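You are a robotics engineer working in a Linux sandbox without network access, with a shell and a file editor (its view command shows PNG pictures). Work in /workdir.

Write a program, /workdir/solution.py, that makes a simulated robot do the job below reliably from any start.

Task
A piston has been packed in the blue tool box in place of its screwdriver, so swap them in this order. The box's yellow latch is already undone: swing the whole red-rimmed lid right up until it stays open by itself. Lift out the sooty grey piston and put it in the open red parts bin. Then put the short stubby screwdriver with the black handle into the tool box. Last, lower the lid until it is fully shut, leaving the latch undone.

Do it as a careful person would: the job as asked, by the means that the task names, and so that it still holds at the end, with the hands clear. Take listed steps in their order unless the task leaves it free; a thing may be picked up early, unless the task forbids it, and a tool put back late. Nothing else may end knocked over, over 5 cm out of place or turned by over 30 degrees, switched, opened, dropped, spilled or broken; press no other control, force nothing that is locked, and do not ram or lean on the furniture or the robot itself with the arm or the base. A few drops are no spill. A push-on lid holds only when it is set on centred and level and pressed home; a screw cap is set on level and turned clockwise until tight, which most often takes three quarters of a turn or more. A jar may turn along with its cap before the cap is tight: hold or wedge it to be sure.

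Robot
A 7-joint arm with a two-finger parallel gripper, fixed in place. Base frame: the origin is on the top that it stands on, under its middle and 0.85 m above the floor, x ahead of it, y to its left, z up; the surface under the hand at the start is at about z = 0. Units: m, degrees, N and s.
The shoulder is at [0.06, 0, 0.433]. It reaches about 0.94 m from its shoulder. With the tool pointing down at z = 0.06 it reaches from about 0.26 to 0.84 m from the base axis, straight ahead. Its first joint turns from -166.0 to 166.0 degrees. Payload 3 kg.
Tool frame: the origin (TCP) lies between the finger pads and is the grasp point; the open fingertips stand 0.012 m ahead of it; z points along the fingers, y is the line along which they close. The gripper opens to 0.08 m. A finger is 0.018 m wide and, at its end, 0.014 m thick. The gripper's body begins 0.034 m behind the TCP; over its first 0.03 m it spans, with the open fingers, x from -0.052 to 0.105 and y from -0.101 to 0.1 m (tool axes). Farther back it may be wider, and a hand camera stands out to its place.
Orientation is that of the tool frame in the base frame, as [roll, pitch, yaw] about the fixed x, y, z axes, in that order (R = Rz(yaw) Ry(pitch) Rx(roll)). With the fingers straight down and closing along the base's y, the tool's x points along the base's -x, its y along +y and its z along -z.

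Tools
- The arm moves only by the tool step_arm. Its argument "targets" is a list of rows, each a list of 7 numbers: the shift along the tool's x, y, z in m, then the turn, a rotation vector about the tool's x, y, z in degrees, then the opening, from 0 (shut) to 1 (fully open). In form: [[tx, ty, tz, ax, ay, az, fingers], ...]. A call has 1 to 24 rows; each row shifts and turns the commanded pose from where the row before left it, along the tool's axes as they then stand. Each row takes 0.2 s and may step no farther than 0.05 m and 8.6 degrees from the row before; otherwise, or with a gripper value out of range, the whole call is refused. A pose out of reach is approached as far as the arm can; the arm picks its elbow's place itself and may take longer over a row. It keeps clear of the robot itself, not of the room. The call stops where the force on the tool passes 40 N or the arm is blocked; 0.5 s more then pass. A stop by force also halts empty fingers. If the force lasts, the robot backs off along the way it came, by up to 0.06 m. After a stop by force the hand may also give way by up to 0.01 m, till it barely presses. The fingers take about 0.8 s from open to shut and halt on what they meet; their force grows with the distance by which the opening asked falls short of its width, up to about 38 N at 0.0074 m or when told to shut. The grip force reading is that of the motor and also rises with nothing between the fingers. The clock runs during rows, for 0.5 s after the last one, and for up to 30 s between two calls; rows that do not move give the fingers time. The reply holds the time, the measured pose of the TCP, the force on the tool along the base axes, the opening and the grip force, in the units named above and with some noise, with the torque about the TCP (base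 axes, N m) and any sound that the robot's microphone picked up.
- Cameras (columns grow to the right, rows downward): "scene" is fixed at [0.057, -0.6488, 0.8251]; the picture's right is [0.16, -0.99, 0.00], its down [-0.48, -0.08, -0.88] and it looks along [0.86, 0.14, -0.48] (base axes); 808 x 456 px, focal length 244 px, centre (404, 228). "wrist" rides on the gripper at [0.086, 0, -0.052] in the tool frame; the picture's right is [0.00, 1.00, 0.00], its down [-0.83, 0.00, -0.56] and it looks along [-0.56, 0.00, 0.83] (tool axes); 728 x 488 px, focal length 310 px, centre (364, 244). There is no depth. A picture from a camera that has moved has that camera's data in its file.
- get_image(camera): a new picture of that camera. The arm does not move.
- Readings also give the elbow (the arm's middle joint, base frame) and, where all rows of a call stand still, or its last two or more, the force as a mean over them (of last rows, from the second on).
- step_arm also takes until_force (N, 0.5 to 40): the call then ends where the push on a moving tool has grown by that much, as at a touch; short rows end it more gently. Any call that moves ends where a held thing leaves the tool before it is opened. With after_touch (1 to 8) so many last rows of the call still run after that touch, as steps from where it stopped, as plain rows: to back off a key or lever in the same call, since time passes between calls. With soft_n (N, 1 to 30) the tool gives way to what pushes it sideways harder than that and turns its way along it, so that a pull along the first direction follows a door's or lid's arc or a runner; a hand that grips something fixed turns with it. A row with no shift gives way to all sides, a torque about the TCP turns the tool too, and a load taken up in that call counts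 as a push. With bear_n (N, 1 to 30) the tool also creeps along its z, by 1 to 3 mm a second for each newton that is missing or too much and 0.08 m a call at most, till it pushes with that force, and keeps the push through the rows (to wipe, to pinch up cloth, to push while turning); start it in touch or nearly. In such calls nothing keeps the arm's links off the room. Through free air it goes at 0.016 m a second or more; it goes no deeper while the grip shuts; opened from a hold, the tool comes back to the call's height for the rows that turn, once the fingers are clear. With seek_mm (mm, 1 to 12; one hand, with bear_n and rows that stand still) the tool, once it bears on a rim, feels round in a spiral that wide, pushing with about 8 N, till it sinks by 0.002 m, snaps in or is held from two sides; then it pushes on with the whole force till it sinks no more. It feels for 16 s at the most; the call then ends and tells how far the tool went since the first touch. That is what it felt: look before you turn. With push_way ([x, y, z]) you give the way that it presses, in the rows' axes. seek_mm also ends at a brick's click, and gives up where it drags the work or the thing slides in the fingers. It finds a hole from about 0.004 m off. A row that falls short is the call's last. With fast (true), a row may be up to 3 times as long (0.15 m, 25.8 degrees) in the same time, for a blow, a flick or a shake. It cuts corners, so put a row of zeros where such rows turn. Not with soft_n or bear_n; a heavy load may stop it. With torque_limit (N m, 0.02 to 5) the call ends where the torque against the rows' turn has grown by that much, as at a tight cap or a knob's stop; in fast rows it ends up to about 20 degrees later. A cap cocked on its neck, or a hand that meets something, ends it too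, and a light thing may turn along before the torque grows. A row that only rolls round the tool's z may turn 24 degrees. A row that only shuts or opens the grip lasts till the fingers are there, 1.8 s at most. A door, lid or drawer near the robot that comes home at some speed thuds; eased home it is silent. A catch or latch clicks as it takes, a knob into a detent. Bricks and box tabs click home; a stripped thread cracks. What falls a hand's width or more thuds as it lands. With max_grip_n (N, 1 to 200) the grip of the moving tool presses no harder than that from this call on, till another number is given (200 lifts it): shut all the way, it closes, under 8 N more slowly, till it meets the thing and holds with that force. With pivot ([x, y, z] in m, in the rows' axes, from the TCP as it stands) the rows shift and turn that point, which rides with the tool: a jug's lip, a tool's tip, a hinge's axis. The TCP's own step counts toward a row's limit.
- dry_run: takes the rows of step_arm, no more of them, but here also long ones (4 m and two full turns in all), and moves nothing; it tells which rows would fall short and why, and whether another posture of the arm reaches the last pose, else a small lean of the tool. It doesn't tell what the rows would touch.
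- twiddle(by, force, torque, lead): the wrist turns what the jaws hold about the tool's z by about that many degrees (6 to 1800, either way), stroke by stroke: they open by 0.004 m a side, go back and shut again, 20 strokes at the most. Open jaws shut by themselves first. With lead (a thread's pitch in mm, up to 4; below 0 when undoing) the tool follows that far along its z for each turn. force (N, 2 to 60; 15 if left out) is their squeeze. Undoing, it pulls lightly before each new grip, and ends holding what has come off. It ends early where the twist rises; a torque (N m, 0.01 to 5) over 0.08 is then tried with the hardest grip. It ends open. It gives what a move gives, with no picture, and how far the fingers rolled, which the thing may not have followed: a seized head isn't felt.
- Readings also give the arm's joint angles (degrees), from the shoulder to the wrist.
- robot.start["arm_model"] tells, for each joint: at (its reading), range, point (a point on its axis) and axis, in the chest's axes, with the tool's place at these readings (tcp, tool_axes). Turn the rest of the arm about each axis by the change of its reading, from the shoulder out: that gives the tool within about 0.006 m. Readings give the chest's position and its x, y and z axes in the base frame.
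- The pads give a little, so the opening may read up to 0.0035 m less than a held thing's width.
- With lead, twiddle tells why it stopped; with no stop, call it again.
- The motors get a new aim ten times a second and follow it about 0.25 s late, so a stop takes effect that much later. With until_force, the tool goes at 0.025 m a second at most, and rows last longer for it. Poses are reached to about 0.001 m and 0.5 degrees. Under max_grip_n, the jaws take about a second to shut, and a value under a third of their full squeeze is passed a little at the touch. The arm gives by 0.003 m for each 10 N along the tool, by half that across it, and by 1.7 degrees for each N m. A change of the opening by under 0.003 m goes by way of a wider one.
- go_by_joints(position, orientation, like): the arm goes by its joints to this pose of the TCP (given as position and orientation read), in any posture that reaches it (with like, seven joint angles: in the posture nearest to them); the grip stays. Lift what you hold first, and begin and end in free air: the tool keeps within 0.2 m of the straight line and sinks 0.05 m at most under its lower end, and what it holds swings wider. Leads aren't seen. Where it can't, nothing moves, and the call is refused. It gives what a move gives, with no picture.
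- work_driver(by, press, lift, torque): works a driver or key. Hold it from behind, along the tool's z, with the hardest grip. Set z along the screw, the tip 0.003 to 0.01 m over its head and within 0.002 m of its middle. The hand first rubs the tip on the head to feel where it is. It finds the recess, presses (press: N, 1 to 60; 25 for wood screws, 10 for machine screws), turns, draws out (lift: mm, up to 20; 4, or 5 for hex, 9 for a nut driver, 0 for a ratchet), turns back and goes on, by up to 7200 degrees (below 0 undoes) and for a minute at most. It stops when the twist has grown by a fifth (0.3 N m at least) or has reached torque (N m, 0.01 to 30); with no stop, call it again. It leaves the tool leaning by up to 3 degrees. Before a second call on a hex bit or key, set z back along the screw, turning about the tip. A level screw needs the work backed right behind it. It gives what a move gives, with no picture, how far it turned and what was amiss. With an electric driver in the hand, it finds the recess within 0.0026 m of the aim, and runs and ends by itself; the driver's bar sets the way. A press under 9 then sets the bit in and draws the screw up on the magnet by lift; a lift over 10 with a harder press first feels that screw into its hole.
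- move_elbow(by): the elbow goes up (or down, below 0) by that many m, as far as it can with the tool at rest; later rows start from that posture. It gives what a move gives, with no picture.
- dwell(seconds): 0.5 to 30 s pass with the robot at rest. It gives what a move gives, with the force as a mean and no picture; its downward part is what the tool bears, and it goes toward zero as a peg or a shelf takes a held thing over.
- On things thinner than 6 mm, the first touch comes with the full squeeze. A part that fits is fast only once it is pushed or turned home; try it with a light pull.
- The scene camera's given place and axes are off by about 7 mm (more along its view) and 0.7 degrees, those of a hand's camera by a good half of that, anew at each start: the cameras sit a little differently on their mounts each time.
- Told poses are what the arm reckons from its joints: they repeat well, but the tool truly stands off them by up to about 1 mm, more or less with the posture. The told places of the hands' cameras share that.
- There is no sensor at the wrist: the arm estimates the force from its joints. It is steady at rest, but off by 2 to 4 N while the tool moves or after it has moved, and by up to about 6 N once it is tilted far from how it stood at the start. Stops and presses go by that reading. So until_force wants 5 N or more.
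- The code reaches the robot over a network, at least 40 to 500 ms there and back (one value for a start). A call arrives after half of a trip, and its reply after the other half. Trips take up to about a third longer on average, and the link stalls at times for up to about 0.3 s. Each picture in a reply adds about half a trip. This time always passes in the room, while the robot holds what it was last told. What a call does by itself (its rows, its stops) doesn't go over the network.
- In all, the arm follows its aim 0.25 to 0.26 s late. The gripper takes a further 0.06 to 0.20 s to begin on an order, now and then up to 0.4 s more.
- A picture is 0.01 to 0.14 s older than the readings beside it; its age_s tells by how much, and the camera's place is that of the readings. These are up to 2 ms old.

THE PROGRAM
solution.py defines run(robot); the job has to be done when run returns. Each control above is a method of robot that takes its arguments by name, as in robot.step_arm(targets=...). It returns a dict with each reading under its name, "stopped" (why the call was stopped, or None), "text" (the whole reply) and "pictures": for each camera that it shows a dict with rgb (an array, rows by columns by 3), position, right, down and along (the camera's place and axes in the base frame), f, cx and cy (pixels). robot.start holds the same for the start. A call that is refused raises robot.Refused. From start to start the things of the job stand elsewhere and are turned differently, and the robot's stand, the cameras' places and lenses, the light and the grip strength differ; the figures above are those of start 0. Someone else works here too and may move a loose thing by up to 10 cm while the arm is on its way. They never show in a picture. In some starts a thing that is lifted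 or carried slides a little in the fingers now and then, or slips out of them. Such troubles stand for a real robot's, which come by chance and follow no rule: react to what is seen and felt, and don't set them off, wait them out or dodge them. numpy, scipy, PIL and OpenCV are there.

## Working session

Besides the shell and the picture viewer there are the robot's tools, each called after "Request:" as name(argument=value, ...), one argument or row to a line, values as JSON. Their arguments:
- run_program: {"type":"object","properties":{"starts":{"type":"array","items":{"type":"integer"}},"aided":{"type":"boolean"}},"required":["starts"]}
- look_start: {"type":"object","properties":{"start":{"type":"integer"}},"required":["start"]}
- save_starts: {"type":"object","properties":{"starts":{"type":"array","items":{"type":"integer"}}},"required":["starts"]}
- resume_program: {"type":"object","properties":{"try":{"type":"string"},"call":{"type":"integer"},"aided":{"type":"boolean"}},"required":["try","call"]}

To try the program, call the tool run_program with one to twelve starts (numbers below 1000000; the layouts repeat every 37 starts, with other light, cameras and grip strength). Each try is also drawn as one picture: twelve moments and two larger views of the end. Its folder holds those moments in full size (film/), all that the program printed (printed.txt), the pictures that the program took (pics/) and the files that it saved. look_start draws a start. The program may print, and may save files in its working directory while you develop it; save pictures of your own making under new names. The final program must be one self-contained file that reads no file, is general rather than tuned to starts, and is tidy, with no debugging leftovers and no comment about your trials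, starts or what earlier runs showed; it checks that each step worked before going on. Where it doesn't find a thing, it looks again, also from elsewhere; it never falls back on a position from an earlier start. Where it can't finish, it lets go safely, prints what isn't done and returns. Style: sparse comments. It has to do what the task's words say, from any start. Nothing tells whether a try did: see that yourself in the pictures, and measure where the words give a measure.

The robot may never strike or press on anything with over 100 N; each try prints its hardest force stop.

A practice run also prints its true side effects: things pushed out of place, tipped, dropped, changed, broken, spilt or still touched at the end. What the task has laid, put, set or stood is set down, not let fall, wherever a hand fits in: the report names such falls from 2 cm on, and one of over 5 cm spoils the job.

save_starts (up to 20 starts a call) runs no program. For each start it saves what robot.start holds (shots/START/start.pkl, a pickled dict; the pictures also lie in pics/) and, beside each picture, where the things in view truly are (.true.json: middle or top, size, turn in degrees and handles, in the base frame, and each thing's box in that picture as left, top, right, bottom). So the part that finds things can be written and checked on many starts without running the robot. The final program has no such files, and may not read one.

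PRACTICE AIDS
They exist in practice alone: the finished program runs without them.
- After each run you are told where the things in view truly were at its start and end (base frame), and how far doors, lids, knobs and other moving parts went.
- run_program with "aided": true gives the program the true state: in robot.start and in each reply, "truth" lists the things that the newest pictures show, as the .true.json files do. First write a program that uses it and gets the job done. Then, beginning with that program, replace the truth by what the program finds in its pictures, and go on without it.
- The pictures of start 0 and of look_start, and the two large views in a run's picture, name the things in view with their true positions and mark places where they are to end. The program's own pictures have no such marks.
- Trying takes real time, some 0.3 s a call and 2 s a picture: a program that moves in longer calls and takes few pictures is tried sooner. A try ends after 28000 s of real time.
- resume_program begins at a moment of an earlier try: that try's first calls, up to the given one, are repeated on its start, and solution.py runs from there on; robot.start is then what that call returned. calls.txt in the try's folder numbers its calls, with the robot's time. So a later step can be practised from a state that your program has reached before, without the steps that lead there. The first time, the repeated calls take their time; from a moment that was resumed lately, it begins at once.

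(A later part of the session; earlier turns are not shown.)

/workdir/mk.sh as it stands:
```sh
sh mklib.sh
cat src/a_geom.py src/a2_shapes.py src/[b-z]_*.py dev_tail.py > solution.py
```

```bash
cd /workdir && cat src/f_job.py; cat dev_tail.py
```

```text
# ---------------------------------------------------------------- the job

LATCH_GRIP = pose((-0.021, -0.1, 0.101), hand_axes(90, 48 * X))
BOX_LOOKOUT = pose((0, -0.02, 0.3), hand_axes(90, -16 * X))
TOUR = [(0.32, 0, 0), (0.28, 0.2, 0), (0.1, 0.22, 0), (-0.12, 0.18, 0), (-0.18, -0.05, 0), (0.1, -0.1, 0)]
TOUCH = 8
PISTON_GRIP = 0.009


class Job:
    def __init__(self, robot):
        self.robot, self.arm = robot, Arm(robot)
        self.mount = np.eye(4)
        self.box = self.bin = self.bench = self.clutter = None
        self.lid = 0.0
        self.places, self.last_seen, self.missing = {}, {}, None
        self.held = self.hold = self.held_width = None

    # -- what is known

    def room(self, lid=None, without=None):
        parts_bin = pose(9 * X) if self.bin is None else self.bin
        places = {thing: T for thing, T in self.places.items() if thing is not without}
        return Room(self.box, self.lid if lid is None else lid, parts_bin, self.clutter, places)

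    def load(self):
        return apply(self.hold, self.held.points) if self.held else None

    def lid_hull(self):
        return apply(lid_frame(self.box, self.lid), corners(*LID_SLAB))

    def home(self, thing):
        return (self.bin, BIN_HOLLOW) if thing is PISTON else (self.box, BOX_HOLLOW)

    def is_home(self, thing, T):
        return inset(*self.home(thing), apply(T, thing.middle)) > 0.005

    # -- moving

    def go(self, poses, **options):
        """Follows the poses and checks the hold; False if the arm stopped early."""
        done = self.arm.follow(poses, **options)
        if self.held and not done:
            self.arm.read(self.robot.dwell(seconds=1.0))
        if self.held and self.arm.width < 0.5 * self.held_width:
            self.last_seen[self.held], self.held = at(self.arm.pose) * [1, 1, 0], None
            raise Setback("a thing slipped out of the fingers")
        return done

    def must_go(self, poses, **options):
        if not self.go(poses, **options):
            raise Setback("the arm was stopped")

    def needs_swivel(self, T):
        return self.clutter and self.room().cost(T[None], 0, self.arm.width)[1, 0] > 0

    def travel(self, goal, swivel=0.0):
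        way = self.arm.sweep(goal)
        if self.clutter:
            way = plan_way(self.room(), way, (self.arm.swivel(), swivel), self.arm.width, self.load())
        # The elbow is swung low down, because rising or sinking past the shoulder's height may reverse it.
        for stop in (shifted(way[0], min(0, max(0.18, self.arm.aim[2, 3]) - way[0, 2, 3]) * Z), way[0]):
            if norm(at(stop) - at(self.arm.aim)) > 0.001:
                self.must_go([stop], step=0.02)
            if len(way) > 3 and not self.needs_swivel(stop):
                self.arm.set_elbow(0.0)
        self.must_go(way[1:])
        if self.needs_swivel(goal):
            self.arm.set_elbow(swivel)
        if norm(at(way[-1]) - at(goal)) > 0.001:
            self.must_go([goal], step=0.02)
        self.arm.set_elbow(swivel)

    def lower(self, goal):
        """Goes down to the goal by feel; returns by how much it stopped short."""
        if self.go([hover(goal, 0)], step=0.01, until_force=TOUCH):
            self.go([goal], step=0.002, until_force=TOUCH)
        LOG('lowered', *(at(self.arm.pose) - at(goal)), *self.arm.force)
        return norm(at(self.arm.pose) - at(goal))

    def come_away(self, rise=0.025):
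        self.must_go([hover(self.arm.aim, 0), hover(self.arm.aim, rise)], step=0.007)

    # -- looking

    def look(self):
        reply = self.robot.get_image(camera="wrist")
        view = View(reply["pictures"]["wrist"], self.arm.pose, self.arm.width, self.mount, self.load())
        SAVE(self, view, reply)
        if self.clutter:
            self.clutter.carve(view, self.bench.bare(view))
        return view

    def look_from(self, T):
        if not self.held:
            self.arm.fingers = 1.0
        self.travel(T)
        return self.look()

    def look_at(self, point):
        return self.look_from(plan_lookout(self.room(), self.arm.aim, point))

    def box_guesses(self):
        yield spot_shut_box(View(self.robot.start["pictures"]["scene"]))
        for bearing in (0, -45, 45):
            yield spot_shut_box(self.look_from(flat(0, 0, bearing) @ pose((0.42, 0, 0.36), hand_axes(0, 5 * Y))))

    def survey(self):
        for guess, match in self.box_guesses():
            LOG('guess', *at(guess), match)
            if match < 0.3 or not 0.3 < norm(at(guess)) < 0.7:
                continue
            ahead = flat(0, 0, heading(at(guess)))
            views = [self.look_from(ahead @ pose((norm(at(guess)), 0, 0.32), hand_axes(0, 22 * Y)))]
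            box = find_shut_box(views)
            if box is None:
                continue
            views += [self.look_from(T) for T in (ahead @ pose((0.68, 0.08, LOOKOUT_HEIGHT), hand_axes(0, 12 * Y)),
                                                  ahead @ pose((0.75, -0.02, LOOKOUT_HEIGHT), hand_axes(90, -12 * X)),
                                                  box @ BOX_LOOKOUT)]
            self.mount, support = find_mount(views, at(box))
            LOG('mount', support)
            for view in views:
                view.remount(self.mount)
            self.box = find_shut_box(views[-1:])
            if self.box is not None:
                break
        else:
            raise Failed("the tool box was not found")
        blockers = [self.lid_hull(), apply(self.box, BOX_HULL)]
        self.bench, self.clutter = Bench(views, self.box, blockers), Clutter(at(self.box))
        for view in views:
            self.clutter.carve(view, self.bench.bare(view))
        guess = find_bin(views, at(self.box), blockers)
        self.see_bin(apply(self.box, TOUR[1]) if guess is None else at(guess))
        hints = self.sightings(DRIVER, views, at(self.box), 0.58)
        self.last_seen = {PISTON: at(self.box), DRIVER: at(hints[0][0]) if hints else apply(self.box, TOUR[0])}

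    def see_bin(self, near):
        blockers = [self.lid_hull(), apply(self.box, BOX_HULL)]
        for point in [near, *apply(self.box, TOUR)]:
            views = [self.look_at(point)]
            guess = find_bin(views, point, blockers)
            if guess is not None:
                aside = at(guess) + 0.1 * unit(at(self.box) - at(guess)) * (norm(at(guess) - point) < 0.06)
                found = find_bin(views + [self.look_at(aside)], point, blockers)
                if found is not None:
                    self.bin = found
                    return
        raise Failed("the parts bin was not found")

    def see_box(self):
        """Finds the box afresh, and whether its lid is open or shut."""
        for aside in ((0, 0, 0), (0, 0, 0), (0.08, -0.03, 0), (-0.08, -0.03, 0), (0, -0.08, 0), (0, 0, 0)):
            views = [self.look_from(self.box @ shifted(BOX_LOOKOUT, aside))]
            shut = find_shut_box(views)
            found = find_open_box(views, at(self.box)) if shut is None else shut
            if found is not None:
                moved = norm(at(found) - at(self.box))
                self.box, self.lid = found, LID_OPEN * (shut is None)
                LOG('box', *at(found), heading(found[:3, 0]), self.lid)
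                if moved < 0.02:
                    return
        raise Failed("the tool box was not seen with its lid right open or shut")

    def sightings(self, thing, views, near, half):
        """Where these views may show the thing, with scores, the best first."""
        room, other = self.room(), DRIVER if thing is PISTON else PISTON
        greys = [greyness_in_bin(view, self.bin, self.bench.greyness(view)) for view in views]

        def allowed(points):
            free = (norm(points - SHOULDER) < 1.05) & (apply(inv(self.box), points)[..., 1] < 0.38)
            return free & (other not in self.places or norm(points - at(self.places[other])) > 0.03)

        found, rivals = (find_grey(what, views, greys, near, half, room.floor, [self.lid_hull()], allowed)
                         for what in (thing, other))
        sightings = []
        for T, score in found:
            outdone = other.sure_score + max(0, score - thing.sure_score + 0.03)
            if score > 0.55 and not any(norm(at(T) - at(R)) < 0.03 and match > outdone for R, match in rivals):
                # A poorer match will do where nothing else that is grey can lie.
                was_empty = room.inset(at(T)) > 0 or self.clutter.height(at(T)) == 0
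                alone = (thing is self.missing and was_empty) or (thing is PISTON and self.is_home(thing, T))
                sightings.append((T, score + 0.2 * alone))
        return sightings

    def note(self, thing, T):
        self.places[thing], self.last_seen[thing] = T, at(T)

    def locate(self, thing):
        for aside in ((0, 0, 0), (0.04, -0.04, 0)):
            ruled_out = []
            for point in [self.last_seen[thing], at(self.box), at(self.bin), *apply(self.box, TOUR)]:
                for T, score in self.sightings(thing, [self.look_at(point + aside)], point, 0.3)[:3]:
                    if score < thing.sure_score or norm((at(T) - point)[:2]) > 0.05:
                        if any(norm(at(T) - place) < 0.03 for place in ruled_out):
                            continue
                        ruled_out.append(at(T))
                        T, score = (self.sightings(thing, [self.look_at(at(T) + aside)], at(T), 0.1) + [(T, 0)])[0]
                    if score >= thing.sure_score:
                        return self.note(thing, T)
            self.missing = thing
        raise Failed(f"the {thing.name} was not found")

    # -- the lid

    def set_lid(self, angle):
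        for _ in range(5):
            try:
                self.see_box()
                if self.lid == angle:
                    return
                self.swing_lid()
            except Setback:
                self.arm.grip(FULL_OPENING)
                self.go([self.arm.aim @ pose(-0.05 * Z)], step=0.015)
        raise Failed("the lid would not stay where it was put")

    def swing_lid(self):
        angles = np.linspace(LID_OPEN, 0.5, 48) if self.lid else np.linspace(0, LID_OPEN - 2, 25)
        arc = [lid_frame(self.box, angle) @ LATCH_GRIP for angle in angles]
        self.travel(arc[0] @ pose(-0.05 * Z))
        self.must_go(arc[:1], step=0.01, until_force=TOUCH)
        self.arm.grip(0, max_grip_n=12)
        if abs(self.arm.width - LATCH_WIDTH) > 0.006:
            raise Setback("the latch was missed")
        self.must_go(arc[1:])
        self.arm.grip(FULL_OPENING)
        self.must_go([arc[-1] @ pose(-0.05 * Z)], step=0.015)

    # -- picking up and setting down

    def choose_grip(self, thing, lid=None, high=False):
        place, room = self.places[thing], self.room(lid)
        if thing is DRIVER:
            handle, shaft = (-0.01, 0, 0.02), (0.041, 0.046, 0.066)
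            ways = [(handle, 0.06, 0), (handle, FULL_OPENING, 3), (shaft, 0.024, 4)]
        else:
            span = (0, 0.028 if high else PISTON_GRIP, 0.028) if stands(place) else (-0.012, 0, 0.012)
            ways = [(span, 0.064, 0), (span, FULL_OPENING, 1)]
        best = None
        for span, opening, extra in ways:
            if best is None or best.price > extra + 1:
                plan = plan_grip(room, thing, place, span, opening)
                if plan and (best is None or plan.price + extra < best.price):
                    best = plan._replace(price=plan.price + extra)
        return best

    def approach(self, thing, plan, tolerance=0.005):
        """Brings the open fingers to the thing, unless a last look shows that it lies otherwise than planned."""
        self.arm.fingers = 1.0
        self.travel(hover(plan.pose), plan.swivel)
        planned = self.places.pop(thing)
        place, score = (self.sightings(thing, [self.look()], at(planned), 0.1) + [(planned, 0)])[0]
        if score < thing.sure_score - 0.11 or norm(at(place) - at(planned)) > 0.015:
            return False
        self.note(thing, place)
        spot = at(inv(planned) @ plan.pose) * X * (thing is DRIVER)
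        shift, turned = apply(place, spot) - apply(planned, spot), np.degrees(norm(place[:3, 0] - planned[:3, 0]))
        LOG('pick', thing.name, *shift, turned, *at(place), heading(place[:3, 0]))
        if norm(shift) > 0.004 or stands(place) != stands(planned) or (thing is DRIVER and turned > 9):
            return False
        self.arm.grip(plan.opening, max_grip_n=200)
        if self.lower(shifted(plan.pose, shift)) > tolerance:
            raise Setback("the hand met something on its way down")
        return True

    def pick(self, thing, plan):
        if not self.approach(thing, plan):
            return
        place = self.places[thing]
        self.arm.grip(0)
        del self.places[thing]
        hold = settled(inv(self.arm.pose) @ place, thing)
        LOG('gripped', self.arm.width, *at(hold), *hold[:3, 0], *self.arm.force)
        if self.arm.width < (0.001 if on_shaft(norm(at(hold))) else 0.02):
            raise Setback("the fingers closed on nothing")
        self.held, self.hold, self.held_width = thing, hold, self.arm.width
        self.clutter.heights[norm(self.clutter.grid - apply(place, thing.middle)) < 0.05] = 0
        self.come_away()

    def set_down(self, plan):
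        """Lowers the held thing and lets go, provided that it would not fall far."""
        floor = self.room().floor(at(plan.pose))
        # A thing that has slid in the fingers touches down early, so a stop alone is no reason to go back.
        if self.lower(plan.pose) > 0.003 and fall(self.held, self.arm.pose @ self.hold, floor) > 0.036:
            raise Setback("the hand met something on its way down")
        gap = apply(self.arm.pose, self.load())[:, 2].min() - floor
        if gap > 0.005 and not self.arm.reply["stopped"]:
            self.go([shifted(self.arm.aim, -min(gap, 0.009) * Z)], step=0.001, until_force=TOUCH)
            LOG('FEEL', gap, self.arm.pose[2, 3] - plan.pose[2, 3])
        thing, self.held = self.held, None
        self.last_seen[thing] = at(self.arm.pose @ self.hold)
        self.arm.grip(plan.opening)
        self.come_away()

    def plan_home(self, thing, hold, width):
        T, hollow = self.home(thing)
        yaw, room = heading(T[:3, 0]), self.room(LID_OPEN if thing is DRIVER else None)
        if thing is PISTON:
            inside = apply(T, [(x, y, 0.05) for x in (-0.035, 0, 0.035) for y in (-0.06, -0.035, -0.01)])
            over = apply(T, [(0, y, 0.095) for y in (-0.07, 0.07)])
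            ways = [seeds(room, inside, [yaw]), seeds(room, inside, [yaw + 180]), seeds(room, over, yaw + np.arange(0, 360, 30))]
        else:
            ways = [seeds(room, apply(T, [(0, y, 0.025) for y in (-0.022, -0.01, 0.01)]), [yaw + 85, yaw + 95])]

        def wish(places):
            room_left = inset(T, hollow, apply(places, thing.points[::3])).min(1)
            return ramp(room_left, 0.015, 0) ** 2, excess(room_left, 0.004, 1) / 0.004

        return cheapest((plan_release(room, thing, hold, width + 0.016, starts, wish) for starts in ways), 1.0)

    def put_home(self, plan):
        """Puts the held thing into the bin or box, unless a last look shows that this has moved."""
        self.travel(hover(plan.pose), plan.swivel)
        view, into_bin, (planned, _) = self.look(), self.held is PISTON, self.home(self.held)
        mask = unblocked(view, [self.lid_hull()] * into_bin)
        found, score = fit_edges([view], [mask], bin_edges if into_bin else open_box_edges, planned, 0.004, 2)
        change = inv(planned) @ found
        LOG('put', score, *at(change), heading(change[:3, 0]))
        if score < 0.42:
            return self.see_bin(at(self.bin)) if into_bin else self.see_box()
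        self.set_down(plan._replace(pose=found @ inv(planned) @ plan.pose))

    def put_aside(self):
        """Lays the screwdriver on bare bench, where it can be gripped as the box needs it."""
        room, lid_open = self.room(), self.room(LID_OPEN)
        bare = self.clutter.depth(self.clutter.heights == 0)
        here = at(self.arm.pose) * [1, 1, 0]

        def wish(places):
            free = lookup(bare, self.clutter.pixels(apply(places, [-0.01 * X, 0.05 * X]))).min(1)
            grips = pose(at(places) * [1, 1, 0] + 0.018 * Z, hand_axes(heading(places[:, :3, 0])))
            price, fault = lid_open.cost(shifted(grips, 0.006 * Z), 0, FULL_OPENING, margin=0.02)
            price += norm(at(places) - here) / 0.1 + 3 * ramp(free, 0.08, 0.03) ** 2
            price += 3 * ramp(Posture(grips).ease, 3, 0)
            return price, fault + excess(free, 0.03, 1) / 0.01

        spots = self.clutter.grid[::3, ::3][bare[::3, ::3] > 0.03]
        spots = spots[np.argsort(norm(spots - here) + 3 * excess(norm(spots - SHOULDER), 0, 0.85))[:24]]
        starts = [flat(x, y, yaw, 0.017) @ inv(self.hold) for x, y, _ in spots for yaw in range(0, 360, 20)]
        plan = starts and plan_release(room, DRIVER, self.hold, self.arm.width + 0.016, np.array(starts), wish)
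        if not plan:
            raise Failed("there is no room to lay the screwdriver down")
        LOG("ASIDE")
        self.travel(hover(plan.pose, 0.025), plan.swivel)
        self.set_down(plan)

    def deliver(self, regrip):
        thing = self.held
        plan = self.plan_home(thing, self.hold, self.arm.width)
        fits = self.lid and plan and plan.price < 2 and norm(at(self.hold)) < 0.008
        if thing is DRIVER and (regrip or not fits):
            self.put_aside()
        elif plan:
            self.put_home(plan)
        else:
            raise Failed("the parts bin is out of reach")

    def rake(self, thing, limit):
        """Draws an ill-placed thing along with a fingertip; False if that has too high a price."""
        place, room = self.places[thing], self.room(without=thing)
        shift = easier_shift(room, thing, place)
        if shift is None:
            return False
        way = unit(shift)
        plan = cheapest((plan_rake(r, thing, place, way, r is room) for r in (self.room(), room)), 3)
        if not plan or plan.price > limit:
            return False
        LOG('RAKE', plan.price, *shift[:2])
        if self.approach(thing, plan, 0.02):
            del self.places[thing]
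            if not self.arm.reply["stopped"]:
                self.go([shifted(self.arm.aim, -0.002 * Z)], step=0.001, until_force=TOUCH)
            stroke = shifted(self.arm.aim, np.outer(np.arange(0, norm(shift) + 0.012, 0.004), way))
            fault = room.cost(stroke, plan.swivel, FULL_OPENING)[1]
            self.go(stroke[np.maximum.accumulate(fault) < fault[0] + 0.5][-1:], step=0.004, until_force=2 * TOUCH)
            self.must_go([shifted(self.arm.aim, 0.04 * Z - 0.003 * way)], step=0.005)
        return True

    def fetch(self, thing):
        high = False
        if thing is PISTON:
            plan = self.plan_home(thing, pose(PISTON_GRIP * Z, turn(90 * Y)), thing.width)
            high = plan is None or plan.price > 3
        plan = self.choose_grip(thing, LID_OPEN, high)
        if (plan is None or plan.price > 10) and self.rake(thing, plan.price - 7 if plan else np.inf):
            return
        if plan and thing is DRIVER and not self.lid:
            return self.set_lid(LID_OPEN)
        if not plan and inset(self.box, BOX_HOLLOW, at(self.places[thing])) < 0:
            plan = self.choose_grip(thing, 0, high)
            if plan and self.lid:
                self.set_lid(0)
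        if not plan:
            raise Failed(f"the {thing.name} cannot be gripped where it lies")
        self.pick(thing, plan)

    def persist(self, thing, step):
        """Repeats the step, which returns True once nothing is left to do, through slips and stops."""
        upset = False
        for _ in range(40):
            try:
                if upset:
                    self.take_stock()
                if self.held:
                    self.deliver(regrip=upset)
                elif thing not in self.places:
                    self.locate(thing)
                elif step():
                    return
                upset = False
            except Setback as setback:
                LOG('SETBACK', str(setback))
                upset = True
                self.places.pop(thing, None)
                self.back_off()
        raise Failed(f"the {thing.name} could not be brought to its place")

    def back_off(self):
        if not self.held:
            self.arm.grip(self.arm.width + 0.004)
        self.arm.follow([hover(self.arm.aim, rise) for rise in (0, max(0, 0.15 - self.arm.aim[2, 3]))], step=0.015)

    def take_stock(self):
        """Finds the box and the bin again after the arm may have pushed them."""
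        if inset(self.bin, BIN_HOLLOW, at(self.arm.pose)) > -0.12:
            self.see_bin(at(self.bin))
        if self.held:
            self.see_box()
        else:
            self.set_lid(self.lid)

    # -- the steps

    def make_room(self):
        """Moves the screwdriver first if the open lid would keep the hand from it."""
        def step():
            plan = self.choose_grip(DRIVER, LID_OPEN)
            if plan and plan.price < 4:
                return True
            now = self.choose_grip(DRIVER)
            if not now or (plan and plan.price < now.price + 3):
                return True
            self.pick(DRIVER, now)

        self.persist(DRIVER, step)

    def open_box(self):
        self.survey()
        self.make_room()
        self.set_lid(LID_OPEN)

    def bring(self, thing):
        def step():
            if self.is_home(thing, self.places[thing]):
                return True
            self.fetch(thing)

        self.persist(thing, step)

    def let_go(self):
        if self.held:
            self.arm.move(shifted(self.arm.aim, -self.arm.aim[2, 3] * Z), step=0.005, until_force=TOUCH)
        self.arm.grip(self.arm.width + 0.016)
        self.arm.move(shifted(self.arm.aim, max(0, LOOKOUT_HEIGHT - self.arm.aim[2, 3]) * Z), step=0.015)


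def run(robot):
    job = Job(robot)
    steps = [("open the lid", job.open_box),
             ("put the piston into the parts bin", lambda: job.bring(PISTON)),
             ("put the screwdriver into the tool box", lambda: job.bring(DRIVER)),
             ("shut the lid", lambda: job.set_lid(0))]
    for number, (_, step) in enumerate(steps):
        try:
            step()
        except (Failed, Setback, robot.Refused) as trouble:
            job.let_go()
            print(f"Stopped because {trouble}. Not done: " + "; ".join(name for name, _ in steps[number:]) + ".")
            return


import pickle as _pk
_N = [0, None]
def LOG(*a):
    with open('log.txt', 'a') as f:
        t = _N[1].arm.reply['clock'] if _N[1] else 0
        print('%.0f' % t, *[('%.4f' % x if abs(x) < 1 else '%.1f' % x) if isinstance(x, (float, np.floating)) else x for x in a], file=f)
def SAVE(job, view, reply):
    _N[0] += 1; _N[1] = job
    LOG('look', _N[0], *at(view.hand), yaw_and_lean(view.hand)[0])
    _pk.dump(dict(pic=reply['pictures']['wrist'], truth=reply.get('truth'), T=view.hand, w=view.width, mount=job.mount, held=view.held, box=job.box, bin=job.bin, lid=job.lid, tone=job.bench and job.bench.tone), open('p%d.pkl' % _N[0], 'wb'))
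    for t in reply.get('truth') or []:
        if t['name'] in ('stubby screwdriver', 'piston') or 'piston' in t['name']:
            LOG('   truth', t['name'], t.get('handles', [t['centre']])[0], t['yaw'], t['tilt'])

DROP = None
```

```bash
cd /workdir && cat src/c_view.py src/d_find.py
```

```text
# ---------------------------------------------------------------- pictures

def blur(image, sigma):
    return cv2.GaussianBlur(image, (0, 0), sigma)


def disc(radius):
    return cv2.getStructuringElement(cv2.MORPH_ELLIPSE, (2 * radius + 1, 2 * radius + 1))


def level_grid(middle, half, cell, z):
    ticks = np.arange(-half, half + cell / 2, cell)
    x, y = np.meshgrid(middle[0] + ticks, middle[1] + ticks)
    return np.dstack([x, y, np.full_like(x, z)])


class View:
    """A picture with its camera; `hand`, `width` and `held` blank out the fingers and what they hold."""

    def __init__(self, picture, hand=None, width=FULL_OPENING, mount=np.eye(4), held=None):
        self.rgb = np.asarray(picture["rgb"], np.float32)
        self.focal, self.centre = picture["f"], np.array([picture["cx"], picture["cy"]]) - 0.5
        axes = np.column_stack([picture["right"], picture["down"], picture["along"]])
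        self.told = pose(picture["position"], Rotation.from_matrix(axes).as_matrix())
        self.hand, self.width, self.held = hand, width, held
        self.logs = np.log(blur(self.rgb, 0.8) + 6)
        self.remount(mount)

    def remount(self, mount):
        self.camera = self.told @ mount
        self.eye = at(self.camera)
        hidden = np.zeros(self.rgb.shape[:2], np.uint8)
        if self.hand is not None:
            for side, (low, high) in itertools.product((1, -1), FINGER_PARTS):
                hidden |= self.outline(apply(self.hand, (corners(low, high) + self.width / 2 * Y) * [1, side, 1]))
            hidden[-20:] = 1
        if self.held is not None:
            hidden |= self.outline(apply(self.hand, self.held))
        self.clear = 1 - cv2.dilate(hidden, disc(8)).astype(np.float32)

    def project(self, points):
        local = (points - self.eye) @ self.camera[:3, :3]
        return self.centre + self.focal * local[..., :2] / np.maximum(local[..., 2:], 0.005)

    def ground(self, pixels, z, camera=None):
        camera = self.camera if camera is None else camera
        slope = (np.asarray(pixels) - self.centre) / self.focal
        ray = slope @ camera[:3, :2].T + camera[:3, 2]
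        return at(camera) + ray * (z - camera[2, 3]) / np.minimum(ray[..., 2:], -1e-3)

    def outline(self, points):
        mask = np.zeros(self.rgb.shape[:2], np.uint8)
        hull = cv2.convexHull(np.clip(self.project(points) * 8, -1e5, 1e5).round().astype(np.int32))
        return cv2.fillConvexPoly(mask, hull, 1, shift=3)

    def sample(self, image, points):
        return lookup(image, self.project(points))


def lookup(image, pixels):
    grid = np.clip(pixels, -9, 9999).astype(np.float32).reshape(-1, pixels.shape[-2], 2)
    return cv2.remap(image, grid, None, cv2.INTER_LINEAR).reshape(pixels.shape[:-1] + image.shape[2:])


def peak_offset(before, top, after):
    return 0.5 * (before - after) / min(before - 2 * top + after, -1e-9)


def bench_matches(views, middle):
    """Pixel pairs that show the same spot of the bench top."""
    cell, half, play = 0.0015, 14, 18
    grid = level_grid(middle, 0.5, cell, 0.0)
    maps = []
    for view in views:
        top = view.sample(view.logs.mean(2), grid)
        grain = np.clip(blur(top, 0.8) - blur(top, 4), -0.08, 0.08)
        maps.append((grain, cv2.erode(view.sample(view.clear, grid), np.ones((45, 45))) > 0.99))
    ticks = range(half + play, len(grid) - half - play, 16)
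    matches = []
    for (first, (a, seen_a)), (second, (b, seen_b)) in itertools.combinations(zip(views, maps), 2):
        pairs = []
        for r, c in itertools.product(ticks, ticks):
            if not (seen_a[r, c] and seen_b[r, c]):
                continue
            wide = half + play
            fit = cv2.matchTemplate(b[r - wide:r + wide + 1, c - wide:c + wide + 1],
                                    a[r - half:r + half + 1, c - half:c + half + 1], cv2.TM_CCOEFF_NORMED)
            _, best, _, (x, y) = cv2.minMaxLoc(fit)
            if best > 0.6 and 0 < x < 2 * play and 0 < y < 2 * play:
                shift = [x - play + peak_offset(*fit[y, x - 1:x + 2]), y - play + peak_offset(*fit[y - 1:y + 2, x]), 0]
                pairs.append([first.project(grid[r, c]), second.project(grid[r, c] + cell * np.array(shift))])
        if pairs:
            matches.append((first, second, np.array(pairs)))
    return matches


def find_mount(views, middle):
    """How the hand camera sits off its told place, and how many matches bear that out."""
    matches = bench_matches(views, middle)
    if not matches:
        return np.eye(4), 0

    def mount(x):
        return pose(x[:3] * 0.003, turn(x[3:] * 0.3))

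    def gaps(x):
        M = mount(x)
        return np.concatenate([a.ground(p[:, 0], 0, a.told @ M) - b.ground(p[:, 1], 0, b.told @ M)
                               for a, b, p in matches])[:, :2]

    x = np.zeros(6)
    for scale in (0.008, 0.004, 0.002, 0.001, 0.001, 0.001):
        weight = 1 / (1 + (norm(gaps(x))[:, None] / scale) ** 2) / 0.003
        x = least_squares(lambda x: np.concatenate([(weight * gaps(x)).ravel(), x]), x).x
    return mount(x), int((norm(gaps(x)) < 0.0012).sum())


# ---------------------------------------------------------------- finding things

def ramp(value, low, high):
    return np.clip((value - low) / (high - low), 0, 1).astype(np.float32)


def yellowness(view):
    return np.minimum(view.rgb[..., 0], view.rgb[..., 1]) / 100 - 0.007 * view.rgb[..., 2]


def redness(view):
    r, g, b = cv2.split(view.logs)
    return ramp(r - g - np.maximum(g - b, 0), 0.12, 0.3)


def blueness(view):
    r, g, b = cv2.split(view.logs)
    return ramp(b - np.maximum(r, g), 0.08, 0.25)


def warmth(view, against=2):
    """Red against blue (or green), which shadows hardly change."""
    red, other = blur(view.rgb[..., 0], 1), blur(view.rgb[..., against], 1)
    return 2 * (red - other) / (red + other + 4)


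def within(x, y, x0, x1, y0, y1):
    return (x > x0) & (x < x1) & (y > y0) & (y < y1)


def contrast(inner, outer):
    outer = outer & ~inner
    return inner / inner.sum() - outer / outer.sum()


def unblocked(view, blockers):
    clear = view.clear.copy()
    for points in blockers:
        clear[cv2.dilate(view.outline(points), disc(2)) > 0] = 0
    return clear


def from_above(views, masks, feature, grid):
    """The mean of a feature over the views that show each place of the grid, and how many do."""
    total = sum(v.sample(feature(v) * m, grid) for v, m in zip(views, masks))
    count = sum(v.sample(m, grid) for v, m in zip(views, masks))
    return total / np.maximum(count, 0.5), count


def scan(grid, layers, half, yaws, count=1, allowed=1.0):
    """The best places and turns of a template, given as (map, kernel function) layers."""
    cell = grid[0, 1, 0] - grid[0, 0, 0]
    patch = level_grid((0, 0), round(half / cell) * cell, cell, 0.0)
    fits = []
    for yaw in yaws:
        x, y, _ = np.moveaxis(patch @ turn(yaw * Z), 2, 0)
        fits.append(sum(cv2.filter2D(image, -1, kernel(x, y).astype(np.float32), borderType=cv2.BORDER_REPLICATE)
                        for image, kernel in layers))
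    best, which, found = np.max(fits, 0) * allowed, np.argmax(fits, 0), []
    for _ in range(count):
        spot = np.unravel_index(best.argmax(), best.shape)
        found.append((flat(*grid[spot][:2], yaws[which[spot]]), best[spot]))
        best[norm(grid - grid[spot]) < 0.04] = -np.inf
    return found


def polyline(*points):
    return list(zip(points, points[1:]))


def rectangle(x0, x1, y0, y1, z):
    return polyline((x0, y0, z), (x1, y0, z), (x1, y1, z), (x0, y1, z), (x0, y0, z))


def silhouette(view, T, points):
    order = cv2.convexHull(view.project(apply(T, points)).astype(np.float32), returnPoints=False)[:, 0]
    return polyline(*points[order], points[order[0]])


class Outline:
    """Scores poses by how much of a thing's edges the pictures show there."""

    def __init__(self, views, masks, edges, T, gap):
        self.parts, self.gap = [], gap
        for view, mask in zip(views, masks):
            ends = np.array(edges(view, T), float)
            way = ends[:, 1] - ends[:, 0]
            run = np.cumsum(norm(way))
            marks = (np.arange(90) + 0.5) / 90 * run[-1]
            index = np.searchsorted(run, marks)
            along = unit(way)[index]
            points = ends[index, 1] - along * (run[index] - marks)[:, None]
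            seen = view.sample(mask, apply(T, points)) > 0.99
            if seen.mean() > 0.25:
                self.parts.append((view, points[seen], along[seen]))
        self.shown = sum(len(part[1]) for part in self.parts) / 90

    def score(self, poses):
        total = np.zeros(len(poses))
        for view, points, along in self.parts:
            pixels = view.project(apply(poses, points))
            across = unit(view.project(apply(poses, points + 1e-3 * along)) - pixels)[..., ::-1] * [1, -1] * self.gap
            step = lookup(view.logs, pixels + across) - lookup(view.logs, pixels - across)
            shade = step.mean(-1)
            total += np.tanh(1.5 * np.abs(shade) + 5 * norm(step - shade[..., None])).sum(1)
        return total / 90 / max(self.shown, 0.7)


def nudge(T, score, reach, twist):
    """The best of the poses slid and turned a little on the level."""
    steps = np.array(list(itertools.product(np.linspace(-1, 1, 7), repeat=3)))
    poses = pose(at(T) + steps * [1, 1, 0] * reach, turn(steps * Z * twist) @ T[:3, :3])
    scores = score(poses) - 1e-6 * norm(steps)
    return poses[scores.argmax()], scores.max()


def fit_edges(views, masks, edges, T, reach=0.008, twist=4.0):
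    for scale, gap in ((1, 3.0), (0.5, 2.0), (0.2, 1.5), (0.08, 1.5)):
        T, score = nudge(T, Outline(views, masks, edges, T, gap).score, reach * scale, twist * scale)
    return T, score


def shut_box_edges(view, T):
    shell = np.vstack([corners((-0.121, -0.066, 0.089), (0.121, 0.073, 0.097)),
                       corners((-0.114, -0.06, 0.1), (0.114, 0.065, 0.122))])
    return (silhouette(view, T, shell) + rectangle(-0.071, -0.011, -0.041, 0.009, 0.124) * 2
            + polyline((-0.046, -0.068, 0.106), (-0.046, -0.116, 0.1), (0.004, -0.116, 0.1), (0.004, -0.068, 0.106)) * 2)


def open_box_edges(view, T):
    hinge_edge = polyline((-0.118, 0.0745, 0.089), (0.118, 0.0745, 0.089))
    return silhouette(view, T, BOX_HULL) + hinge_edge


def bin_edges(view, T):
    (w, n, h), low, post, back = BIN_SIZE, BIN_FRONT, 0.062, 0.115
    edges = polyline((-post, -n, low), (-post, -n, h), (-w, -n, h), (-w, back, h), (w, back, h), (w, -n, h),
                     (post, -n, h), (post, -n, low), (-post, -n, low))
    feet = silhouette(view, T, corners((-w + 0.002, -n + 0.002, 0), (w - 0.002, n - 0.002, h)))
    return edges + [(a, b) for a, b in feet if min(a[2], b[2]) < h]


def spot_shut_box(view):
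    """A rough pose from the yellow label and latch on the reddish lid."""
    def marks(x, y):
        return (contrast(within(x, y, -0.071, -0.011, -0.041, 0.009), within(x, y, -0.11, 0.11, -0.06, 0.06))
                + contrast(within(x, y, -0.046, 0.004, -0.125, -0.075), within(x, y, -0.11, 0.07, -0.15, -0.06))) / 2

    def lid(x, y):
        return contrast(within(x, y, -0.12, 0.12, -0.066, 0.07), within(x, y, -0.15, 0.15, -0.1, 0.1))

    grid = level_grid((0.3, 0), 0.8, 0.007, 0.118)
    pink = ramp(view.rgb[..., 0] - view.rgb[..., 1], 15, 55) * ramp(view.rgb[..., 1], 60, 100) / 2
    layers = [(view.sample(yellowness(view) * view.clear, grid), marks), (view.sample(pink * view.clear, grid), lid)]
    shown = cv2.blur(view.sample(view.clear, grid), (21, 21)) > 0.7
    return scan(grid, layers, 0.19, np.arange(0, 360, 7.5), allowed=shown)[0]


def find_shut_box(views):
    masks = [view.clear for view in views]
    guesses = sorted(map(spot_shut_box, views), key=lambda guess: -guess[1])[:2]
    T, score = max((fit_edges(views, masks, shut_box_edges, T, 0.012, 6) for T, _ in guesses), key=lambda fit: fit[1])
    LOG('shut', guesses[0][1], score)
    return T if score > 0.55 and guesses[0][1] > 0.3 else None


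def find_open_box(views, near):
    def tub(x, y):
        return contrast(within(x, y, -0.12, 0.12, -0.063, 0.071), within(x, y, -0.14, 0.14, -0.083, 0.091))

    def lid(x, y):
        return 0.3 * contrast(within(x, y, -0.11, 0.11, 0.08, 0.12), within(x, y, -0.11, 0.11, -0.11, -0.07))

    masks = [view.clear for view in views]
    grid = level_grid(near, 0.32, 0.005, BOX_RIM)
    layers = [(from_above(views, masks, blueness, grid)[0], tub), (from_above(views, masks, redness, grid)[0], lid)]
    (T, match), = scan(grid, layers, 0.18, np.arange(0, 360, 5))
    T, score = fit_edges(views, masks, open_box_edges, T)
    LOG('open', match, score)
    return T if match > 0.6 and score > 0.55 else None


def find_bin(views, near, blockers):
    def footprint(x, y):
        w, n, _ = BIN_SIZE
        return contrast(within(x, y, -w, w, -n, n), within(x, y, -w - 0.02, w + 0.02, -n - 0.02, n + 0.02))

    masks = [unblocked(view, blockers) for view in views]
    grid = level_grid(near, 0.55, 0.005, 0.0)
    red, other = 0, 0
    for view, mask in zip(views, masks):
        colour = cv2.morphologyEx(redness(view), cv2.MORPH_CLOSE, disc(6))
        for z in (0.005, 0.06, 0.12):
            red = red + view.sample(colour * mask, grid + z * Z)
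            other = other + view.sample((1 - colour) * mask, grid + z * Z)
    (T, match), = scan(grid, [(red / (red + 3 * other + 0.5), footprint)], 0.17, np.arange(0, 180, 4))
    fits = [fit_edges(views, masks, bin_edges, T @ flat(0, slide, yaw), 0.012, 6)
            for yaw in (0, 180) for slide in (-0.012, 0.012)]
    T, score = max(fits, key=lambda fit: fit[1])
    LOG('bin', match, *[f[1] for f in fits])
    return T if match > 0.3 and score > 0.4 else None


class Bench:
    """The bench's colour, taken from round the box, against which grey things show."""

    def __init__(self, views, box, blockers):
        grid = level_grid((0, 0), 0.22, 0.005, 0.0)
        ring = apply(box, grid[np.abs(grid[..., 1]) < 0.11])
        self.tone = [np.median(np.concatenate([
            v.sample(warmth(v, against), ring)[v.sample(unblocked(v, blockers), ring) > 0.99] for v in views]))
            for against in (2, 1)]

    def bare(self, view):
        return (np.abs(warmth(view) - self.tone[0]) < 0.11) & (np.abs(warmth(view, 1) - self.tone[1]) < 0.08)

    def greyness(self, view):
        cooler = self.tone[0] - warmth(view)
        purple = warmth(view, 1) - warmth(view) / 2
        return ramp(cooler, 0.02, 0.18) * ramp(cooler, 0.65, 0.42) * ramp(purple, 0.28, 0.14)


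def greyness_in_bin(view, parts_bin, elsewhere):
    """The bin tints what lies in it, so there grey only means less red than the bin."""
    (w, n), h = BIN_HOLLOW[1], BIN_SIZE[2]
    mouth, front = (view.outline(apply(parts_bin, corners((-w, -n, h), end))) for end in ((w, 0.098, h), (w, -n, BIN_FRONT)))
    inside = cv2.erode(mouth * (1 - front) * view.clear, disc(3)) > 0
    red = warmth(view, 1)
    return np.where(inside, ramp(np.percentile(red[inside], 20) - red, 0.05, 0.25), elsewhere) if inside.any() else elsewhere


def without_holes(grey, largest):
    _, labels, stats, _ = cv2.connectedComponentsWithStats(np.uint8(grey < 0.7), connectivity=4)
    return np.maximum(grey, (stats[:, cv2.CC_STAT_AREA] < largest)[labels])


class Silhouette:
    """Scores poses by how well a thing's silhouette goes with the grey in the pictures."""

    def __init__(self, views, masks, greys, parts, T):
        self.parts = []
        grid = level_grid(at(T), 0.09, 0.0015, T[2, 3])
        for view, mask, grey in zip(views, masks, greys):
            drawn = np.max([view.outline(apply(T, part)) for part in parts], 0).astype(np.float32)
            inside = view.sample(blur(drawn, 1), grid)
            seen = view.sample(mask, grid) > 0.99
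            share = (inside * seen).sum() / max(inside.sum(), 300)
            if share > 0.5:
                used = (cv2.dilate(inside, disc(7)) > 0.5) & seen
                self.parts.append((view, grey, apply(inv(T), grid[used][::3]), inside[used][::3], share))

    def score(self, poses):
        total, weight = np.zeros(len(poses)), 0.0
        for view, grey, points, inside, share in self.parts:
            values = view.sample(grey, apply(poses, points))
            match = values @ (inside - inside.mean()) / len(inside) / inside.std() / np.hypot(values.std(1), 0.08)
            total, weight = total + share**3 * match, weight + share**3
        return total / max(weight, 0.5)


def fit_grey(thing, views, masks, greys, T):
    for scale, gap in ((1, 3.0), (0.5, 2.5), (0.25, 2.0), (0.1, 1.5)):
        area, outline = Silhouette(views, masks, greys, thing.parts, T), Outline(views, masks, thing.edges, T, gap)
        T, score = nudge(T, lambda poses: 0.6 * area.score(poses) + 0.4 * outline.score(poses), 0.009 * scale, 18 * scale)
    return T, score


def find_grey(thing, views, greys, near, half, floor, blockers, allowed):
    """Likely poses of the piston or screwdriver with their scores, the best first."""
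    masks = [unblocked(view, blockers) for view in views]
    if thing is PISTON:
        # It is brown inside, which shows when it stands on its crown.
        greys = [without_holes(grey, (0.04 * view.focal / view.eye[2]) ** 2) for view, grey in zip(views, greys)]
    found = []
    for rest, yaws in thing.rests:
        def footprint(x, y):
            inner, outer = (thing.covers(rest, x, y, margin) for margin in (0.0, 0.016))
            outer &= ~thing.covers(rest, x, y, 0.006)
            return inner / inner.sum() - 1.5 * outer / outer.sum()

        grid = level_grid(near, half, 0.0025, rest[2, 3])
        image, count = from_above(views, masks, dict(zip(views, greys)).get, grid)
        image = np.where(count > 0.5, image, 0.15).astype(np.float32)
        for guess, match in scan(grid, [(image, footprint)], thing.radius + 0.016, yaws, 4, allowed(grid)):
            if match > 0.2:
                starts = [guess] if stands(rest) else [guess, guess @ flat(0.004, 0, 180 if thing is DRIVER else 90)]
                fits = [fit_grey(thing, views, masks, greys, shifted(T @ rest, floor(at(T)) * Z)) for T in starts]
                T, score = max(fits, key=lambda fit: fit[1])
                found.append((T, (0.8 * score + 0.2 * match) * allowed(at(T))))
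    LOG('  grey', thing.name, *[v for T, s in sorted(found, key=lambda f: -f[1])[:3] for v in (*at(T), heading(T[:3, 0]), '%.2f |' % s)])
    return sorted(found, key=lambda f: -f[1])
```

```bash
cd /workdir && sh mk.sh; awk '/^def easier_shift/,/^def settled/' runs/019_start27/solution.py; awk '/def choose_rake/,/def fetch/' runs/019_start27/solution.py; cat t_plan.py; cat ed.py; cat sm.py; ls
```

```text
def easier_shift(room, thing, place):
    """The short, free way over the floor to where the thing is gripped most easily."""
    shifts = level_grid((0, 0), 0.09, 0.01, 0.0).reshape(-1, 3)
    path = at(place) + shifts[:, None] * np.linspace(0, 1, 12)[:, None]
    shifts = shifts[(room.solid.gap(path).min(1) > 0.012) & (norm(shifts) > 0.015)]
    yaws = heading(room.box[:3, 0] if thing is PISTON else place[:3, 0]) + np.arange(0, 360, 45 if thing is PISTON else 180)
    grips = pose((at(place) + 0.004 * Z + shifts)[:, None], hand_axes(yaws)).reshape(-1, 4, 4)
    price, fault = room.cost(grips, 20, 0.06, margin=0.012)
    return shifts[((price + 15 * fault).reshape(len(shifts), -1).min(1) + norm(shifts) / 0.05).argmin()]


def plan_rake(room, thing, place, way):
    """A pose with one open fingertip as far behind the thing as it gets, to draw it along `way`."""
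    fingertips = [(0, 0.046, 0.012), (0, -0.046, 0.012)]
    body = thing.parts[0] @ place[:3, :3].T
    back, top = (-body @ way).max() + 0.014, body[:, 2].max() + 0.002

    def cost(poses, swivel):
        tips = apply(poses, fingertips) - at(place)
        tip = tips[np.arange(len(tips)), norm(tips + back * way).argmin(1)]
        behind, aside = -tip @ way, tip @ np.cross(Z, way)
        price, fault = room.visit_cost(poses, swivel, FULL_OPENING)
        price += ((behind - back) / 0.008) ** 2 + (tip[:, 2] / 0.008) ** 2 + (aside / 0.004) ** 2
        fault += (excess(behind, -0.002, 1) + excess(tip[:, 2], -1, top) + excess(aside, -0.012, 0.012)) / 0.003
        return price, fault + room.cost(shifted(poses, 0.02 * way), swivel, FULL_OPENING)[1]

    starts = seeds(room, [at(place) + 0.02 * (way + Z)], heading(room.box[:3, 0]) + np.arange(0, 360, 15))
    return search(cost, np.vstack([starts @ pose(side * Y) for side in (-0.04, 0, 0.04)]), FULL_OPENING, 0.007)


def settled(hold, thing):
from lib import *
import lib,time,json,sys,pickle,os
from data import *
lib.LOG=lambda *a:None
def layouts():
    L={}
    for s in range(37):
        T={}
        for c in('scene','wrist'):
            for t in json.load(open(f'shots/{s}/pics/000_{c}.true.json'))['things']: T[t['name']]=t
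        for d in DIRS:
            if int(d[-2:])%37==s: T.update(truth(d))
        l=T['tool box lid'];b=T.get('parts bin');sd=T.get('stubby screwdriver')
        B=flat(*l['centre'][:2],heading(-np.array(l['axis'])))@flat(0,-.004,0)
        L[s]=B,(flat(*b.get('top',b.get('centre'))[:2],b['yaw']) if b else None),(flat(*sd['handles'][0][:2],sd['yaw'],.0165) if sd else None)
    return L
def show(p,room,op,held=None):
    if p is None: return 'NONE'
    y,l=yaw_and_lean(p.pose);g=room.check(p.pose[None],p.swivel,op,held)[1][0]
    return 'c%.1f sw%.0f yaw%.0f lean(%.0f %.0f) gap%.0f'%(p.price,p.swivel,y,l[0],l[1],g.min()*1000)
if __name__=='__main__':
  for s,(B,N,S) in layouts().items():
    if sys.argv[2:] and str(s) not in sys.argv[2:]: continue
    cl=Clutter(at(B));cl.heights[:]=0;t=time.time()
    if sys.argv[1]=='sd' and S is not None:
      for span,op in(((-.01,0,.02),.06),((-.01,0,.02),.08),((.041,.046,.066),.03)):
        room=Room(B,100,B@flat(.17,.27,0) if N is None else N,cl,{DRIVER:S})
        p=plan_grip(room,DRIVER,S,span,op);o=''
        if p: 
            h=inv(p.pose)@S;o='%s askew%.0f pitch%.0f %s'%((at(h)*1000).round(),slant(h[1,0]),slant(h[2,0]),'FLIP'*int(h[0,0]>0))
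        print(s,op,show(p,room,op),o)
    if sys.argv[1]=='bin' and N is not None:
        room=Room(B,100,N,cl,{});hold=pose([0,0,.025],turn(90*Y));y=heading(N[:3,0])
        st=np.vstack([seeds(apply(N,[[x,y,.05] for x in(-.03,.03) for y in(-.05,-.01)]),y+np.array([0,180])),seeds(apply(N,[[0,y,.095] for y in(-.07,.07)]),y+np.array([90,270]))])
        p=plan_release(room,PISTON,hold,.054,st,lambda P:np.array([0*P[:,0,0],~in_bin(N,at(P),-.02)]))
        print(s,'r%.3f'%norm((at(N)-SHOULDER)[:2]),show(p,room,.054),p and ((apply(inv(N),at(p.pose@hold))*1000).round(),(fall(PISTON,(p.pose@hold)[None],.004)*1000).round()),'%.1fs'%(time.time()-t))
    if sys.argv[1]=='box':
        room=Room(B,100,B@flat(.17,.27,0),cl,{})
        for pitch,sl in((0,0),(-10,0),(10,0),(-25,0),(25,0),(0,.008),(180,0)):
            hold=pose([0,0,.001],turn((180+pitch)*Y))@pose([-sl,0,0])
            p=plan_release(room,DRIVER,hold,.05,seeds(apply(B,[[0,y,.025] for y in(-.022,0,.022)]),heading(B[:3,0])+np.array([80,90,100])),lambda P:np.array([0*P[:,0,0],~in_box(B,at(P),-.02)]))
            print(s,pitch,sl,round(slant(hold[2,0])),show(p,room,.05,apply(hold,DRIVER.points)),p and ((apply(inv(B),at(p.pose@hold))*1000).round(),(fall(DRIVER,(p.pose@hold)[None],.004)*1000).round()))
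        for P in (flat(0,-.006,0,.004)@PISTON.rests[0][0],flat(.06,.02,0,.004)@PISTON.rests[0][0],flat(-.05,0,40,.024),flat(.03,.02,80,.024),flat(0,0,0,.024)):
            room=Room(B,100,B@flat(.17,.27,0),cl,{PISTON:B@P})
            p=plan_grip(room,PISTON,B@P,(.005,.017,.028) if stands(P) else (-.012,0,.012),.062);print('  piston',at(P),show(p,room,.062),p and apply(inv(B),at(p.pose)).round(3))
def ed(f,*pairs):
    p='/workdir/src/'+f;s=open(p).read()
    for a,b in zip(pairs[::2],pairs[1::2]):
        if isinstance(a,tuple):
            i=s.index(a[0]);j=s.index(a[1],i+1) if a[1] else len(s);s=s[:i]+b+s[j:]
        else:
            assert a in s,a
            s=s.replace(a,b)
    open(p,'w').write(s)
import sys,glob,re,numpy as np
for d in sorted(sum([glob.glob('runs/'+a+'*') for a in sys.argv[1:]],[]),key=lambda d:(d[:8],int(d.split('start')[1]))):
    L=[l.split() for l in open(d+'/log.txt')];out=[];tr={};n=0;last=None;low=1;second=0
    for l in L:
        if len(l)<2: continue
        k=l[1]
        if k=='look': tr={};n=l[2]
        if k=='truth':
            s=' '.join(l);tr[l[3]]=np.array(eval(re.search(r'\[.*\]',s).group())+[float(l[-2])])
        if k=='search': last=l
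        if k=='grey':
            sc=[float(l[i-1]) for i,x in enumerate(l) if x=='|']
            if l[2][0]=='s' and (not sc or sc[0]<.63): out.append('%s?%s@%s'%(l[2][0],sc[:1],n))
        if k=='way' and float(l[2])>12: out.append('way%s@%s'%(l[2],n))
        if k=='pick':
            v=np.array(l[3:],float);t=tr.get(l[2])
            out.append('pick-%s@%s'%(l[2][0],n)+('(moved %.0f %.0f°)'%(np.hypot(*v[:2])*1000,v[3]) if np.hypot(*v[:2])>.004 or v[3]>5 else '')+('' if t is None else '[%.1f %.1f %.0f]'%(*(v[4:6]-t[:2])*1000,((v[7]-t[3]+180)%360-180)*(l[2][0]=='s'))))
        if k=='lowered':
            v=np.array(l[2:],float)
            if np.linalg.norm(v[:3])>.0025: out.append('short(%.0f %.0f %.0f F%.0f %.0f %.0f)'%(*v[:3]*1000,*v[3:]))
        if k=='gripped': out.append('w%.1f'%(float(l[2])*1000))
        if k=='put': out.append('put%s(%.0f %.0f %.1f)'%(l[2][1:4],float(l[3])*1000,float(l[4])*1000,float(l[6])))
        if k=='STOP': out.append('STOP@%s:'%l[0]+' '.join(l[2:])[:70])
        if k=='SETBACK': out.append('SETBACK:'+' '.join(l[2:6]))
        if k.isupper() and k not in('STOP','SETBACK') and len(k)>3: out.append(' '.join(l[1:]))
        if k=='elbow' and l[2]=='refused': out.append('elbowrefused')
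    print(d[5:],' '.join(out),open(d+'/printed.txt').read()[-400:].strip())
base.py
crop.py
cropp.py
data.py
dev_tail.py
drop_tail.py
ed.py
endst.py
handv.py
held.py
lib.py
mk.sh
mklib.sh
mkres.py
mont.py
mounts.pkl
pics
pk.py
rec.pkl
runs
sh.py
shots
sm.py
solution.py
src
start0
t_arm.py
t_bin.py
t_bin2.py
t_cal.py
t_cov.py
t_find.py
t_ik.py
t_inbin.py
t_inbin2.py
t_mean.py
t_mn.py
t_plan.py
t_rake.py
t_rec.py
t_ref.py
t_sd.py
t_start.py
t_w.py
t_way.py
tab.py
v
```

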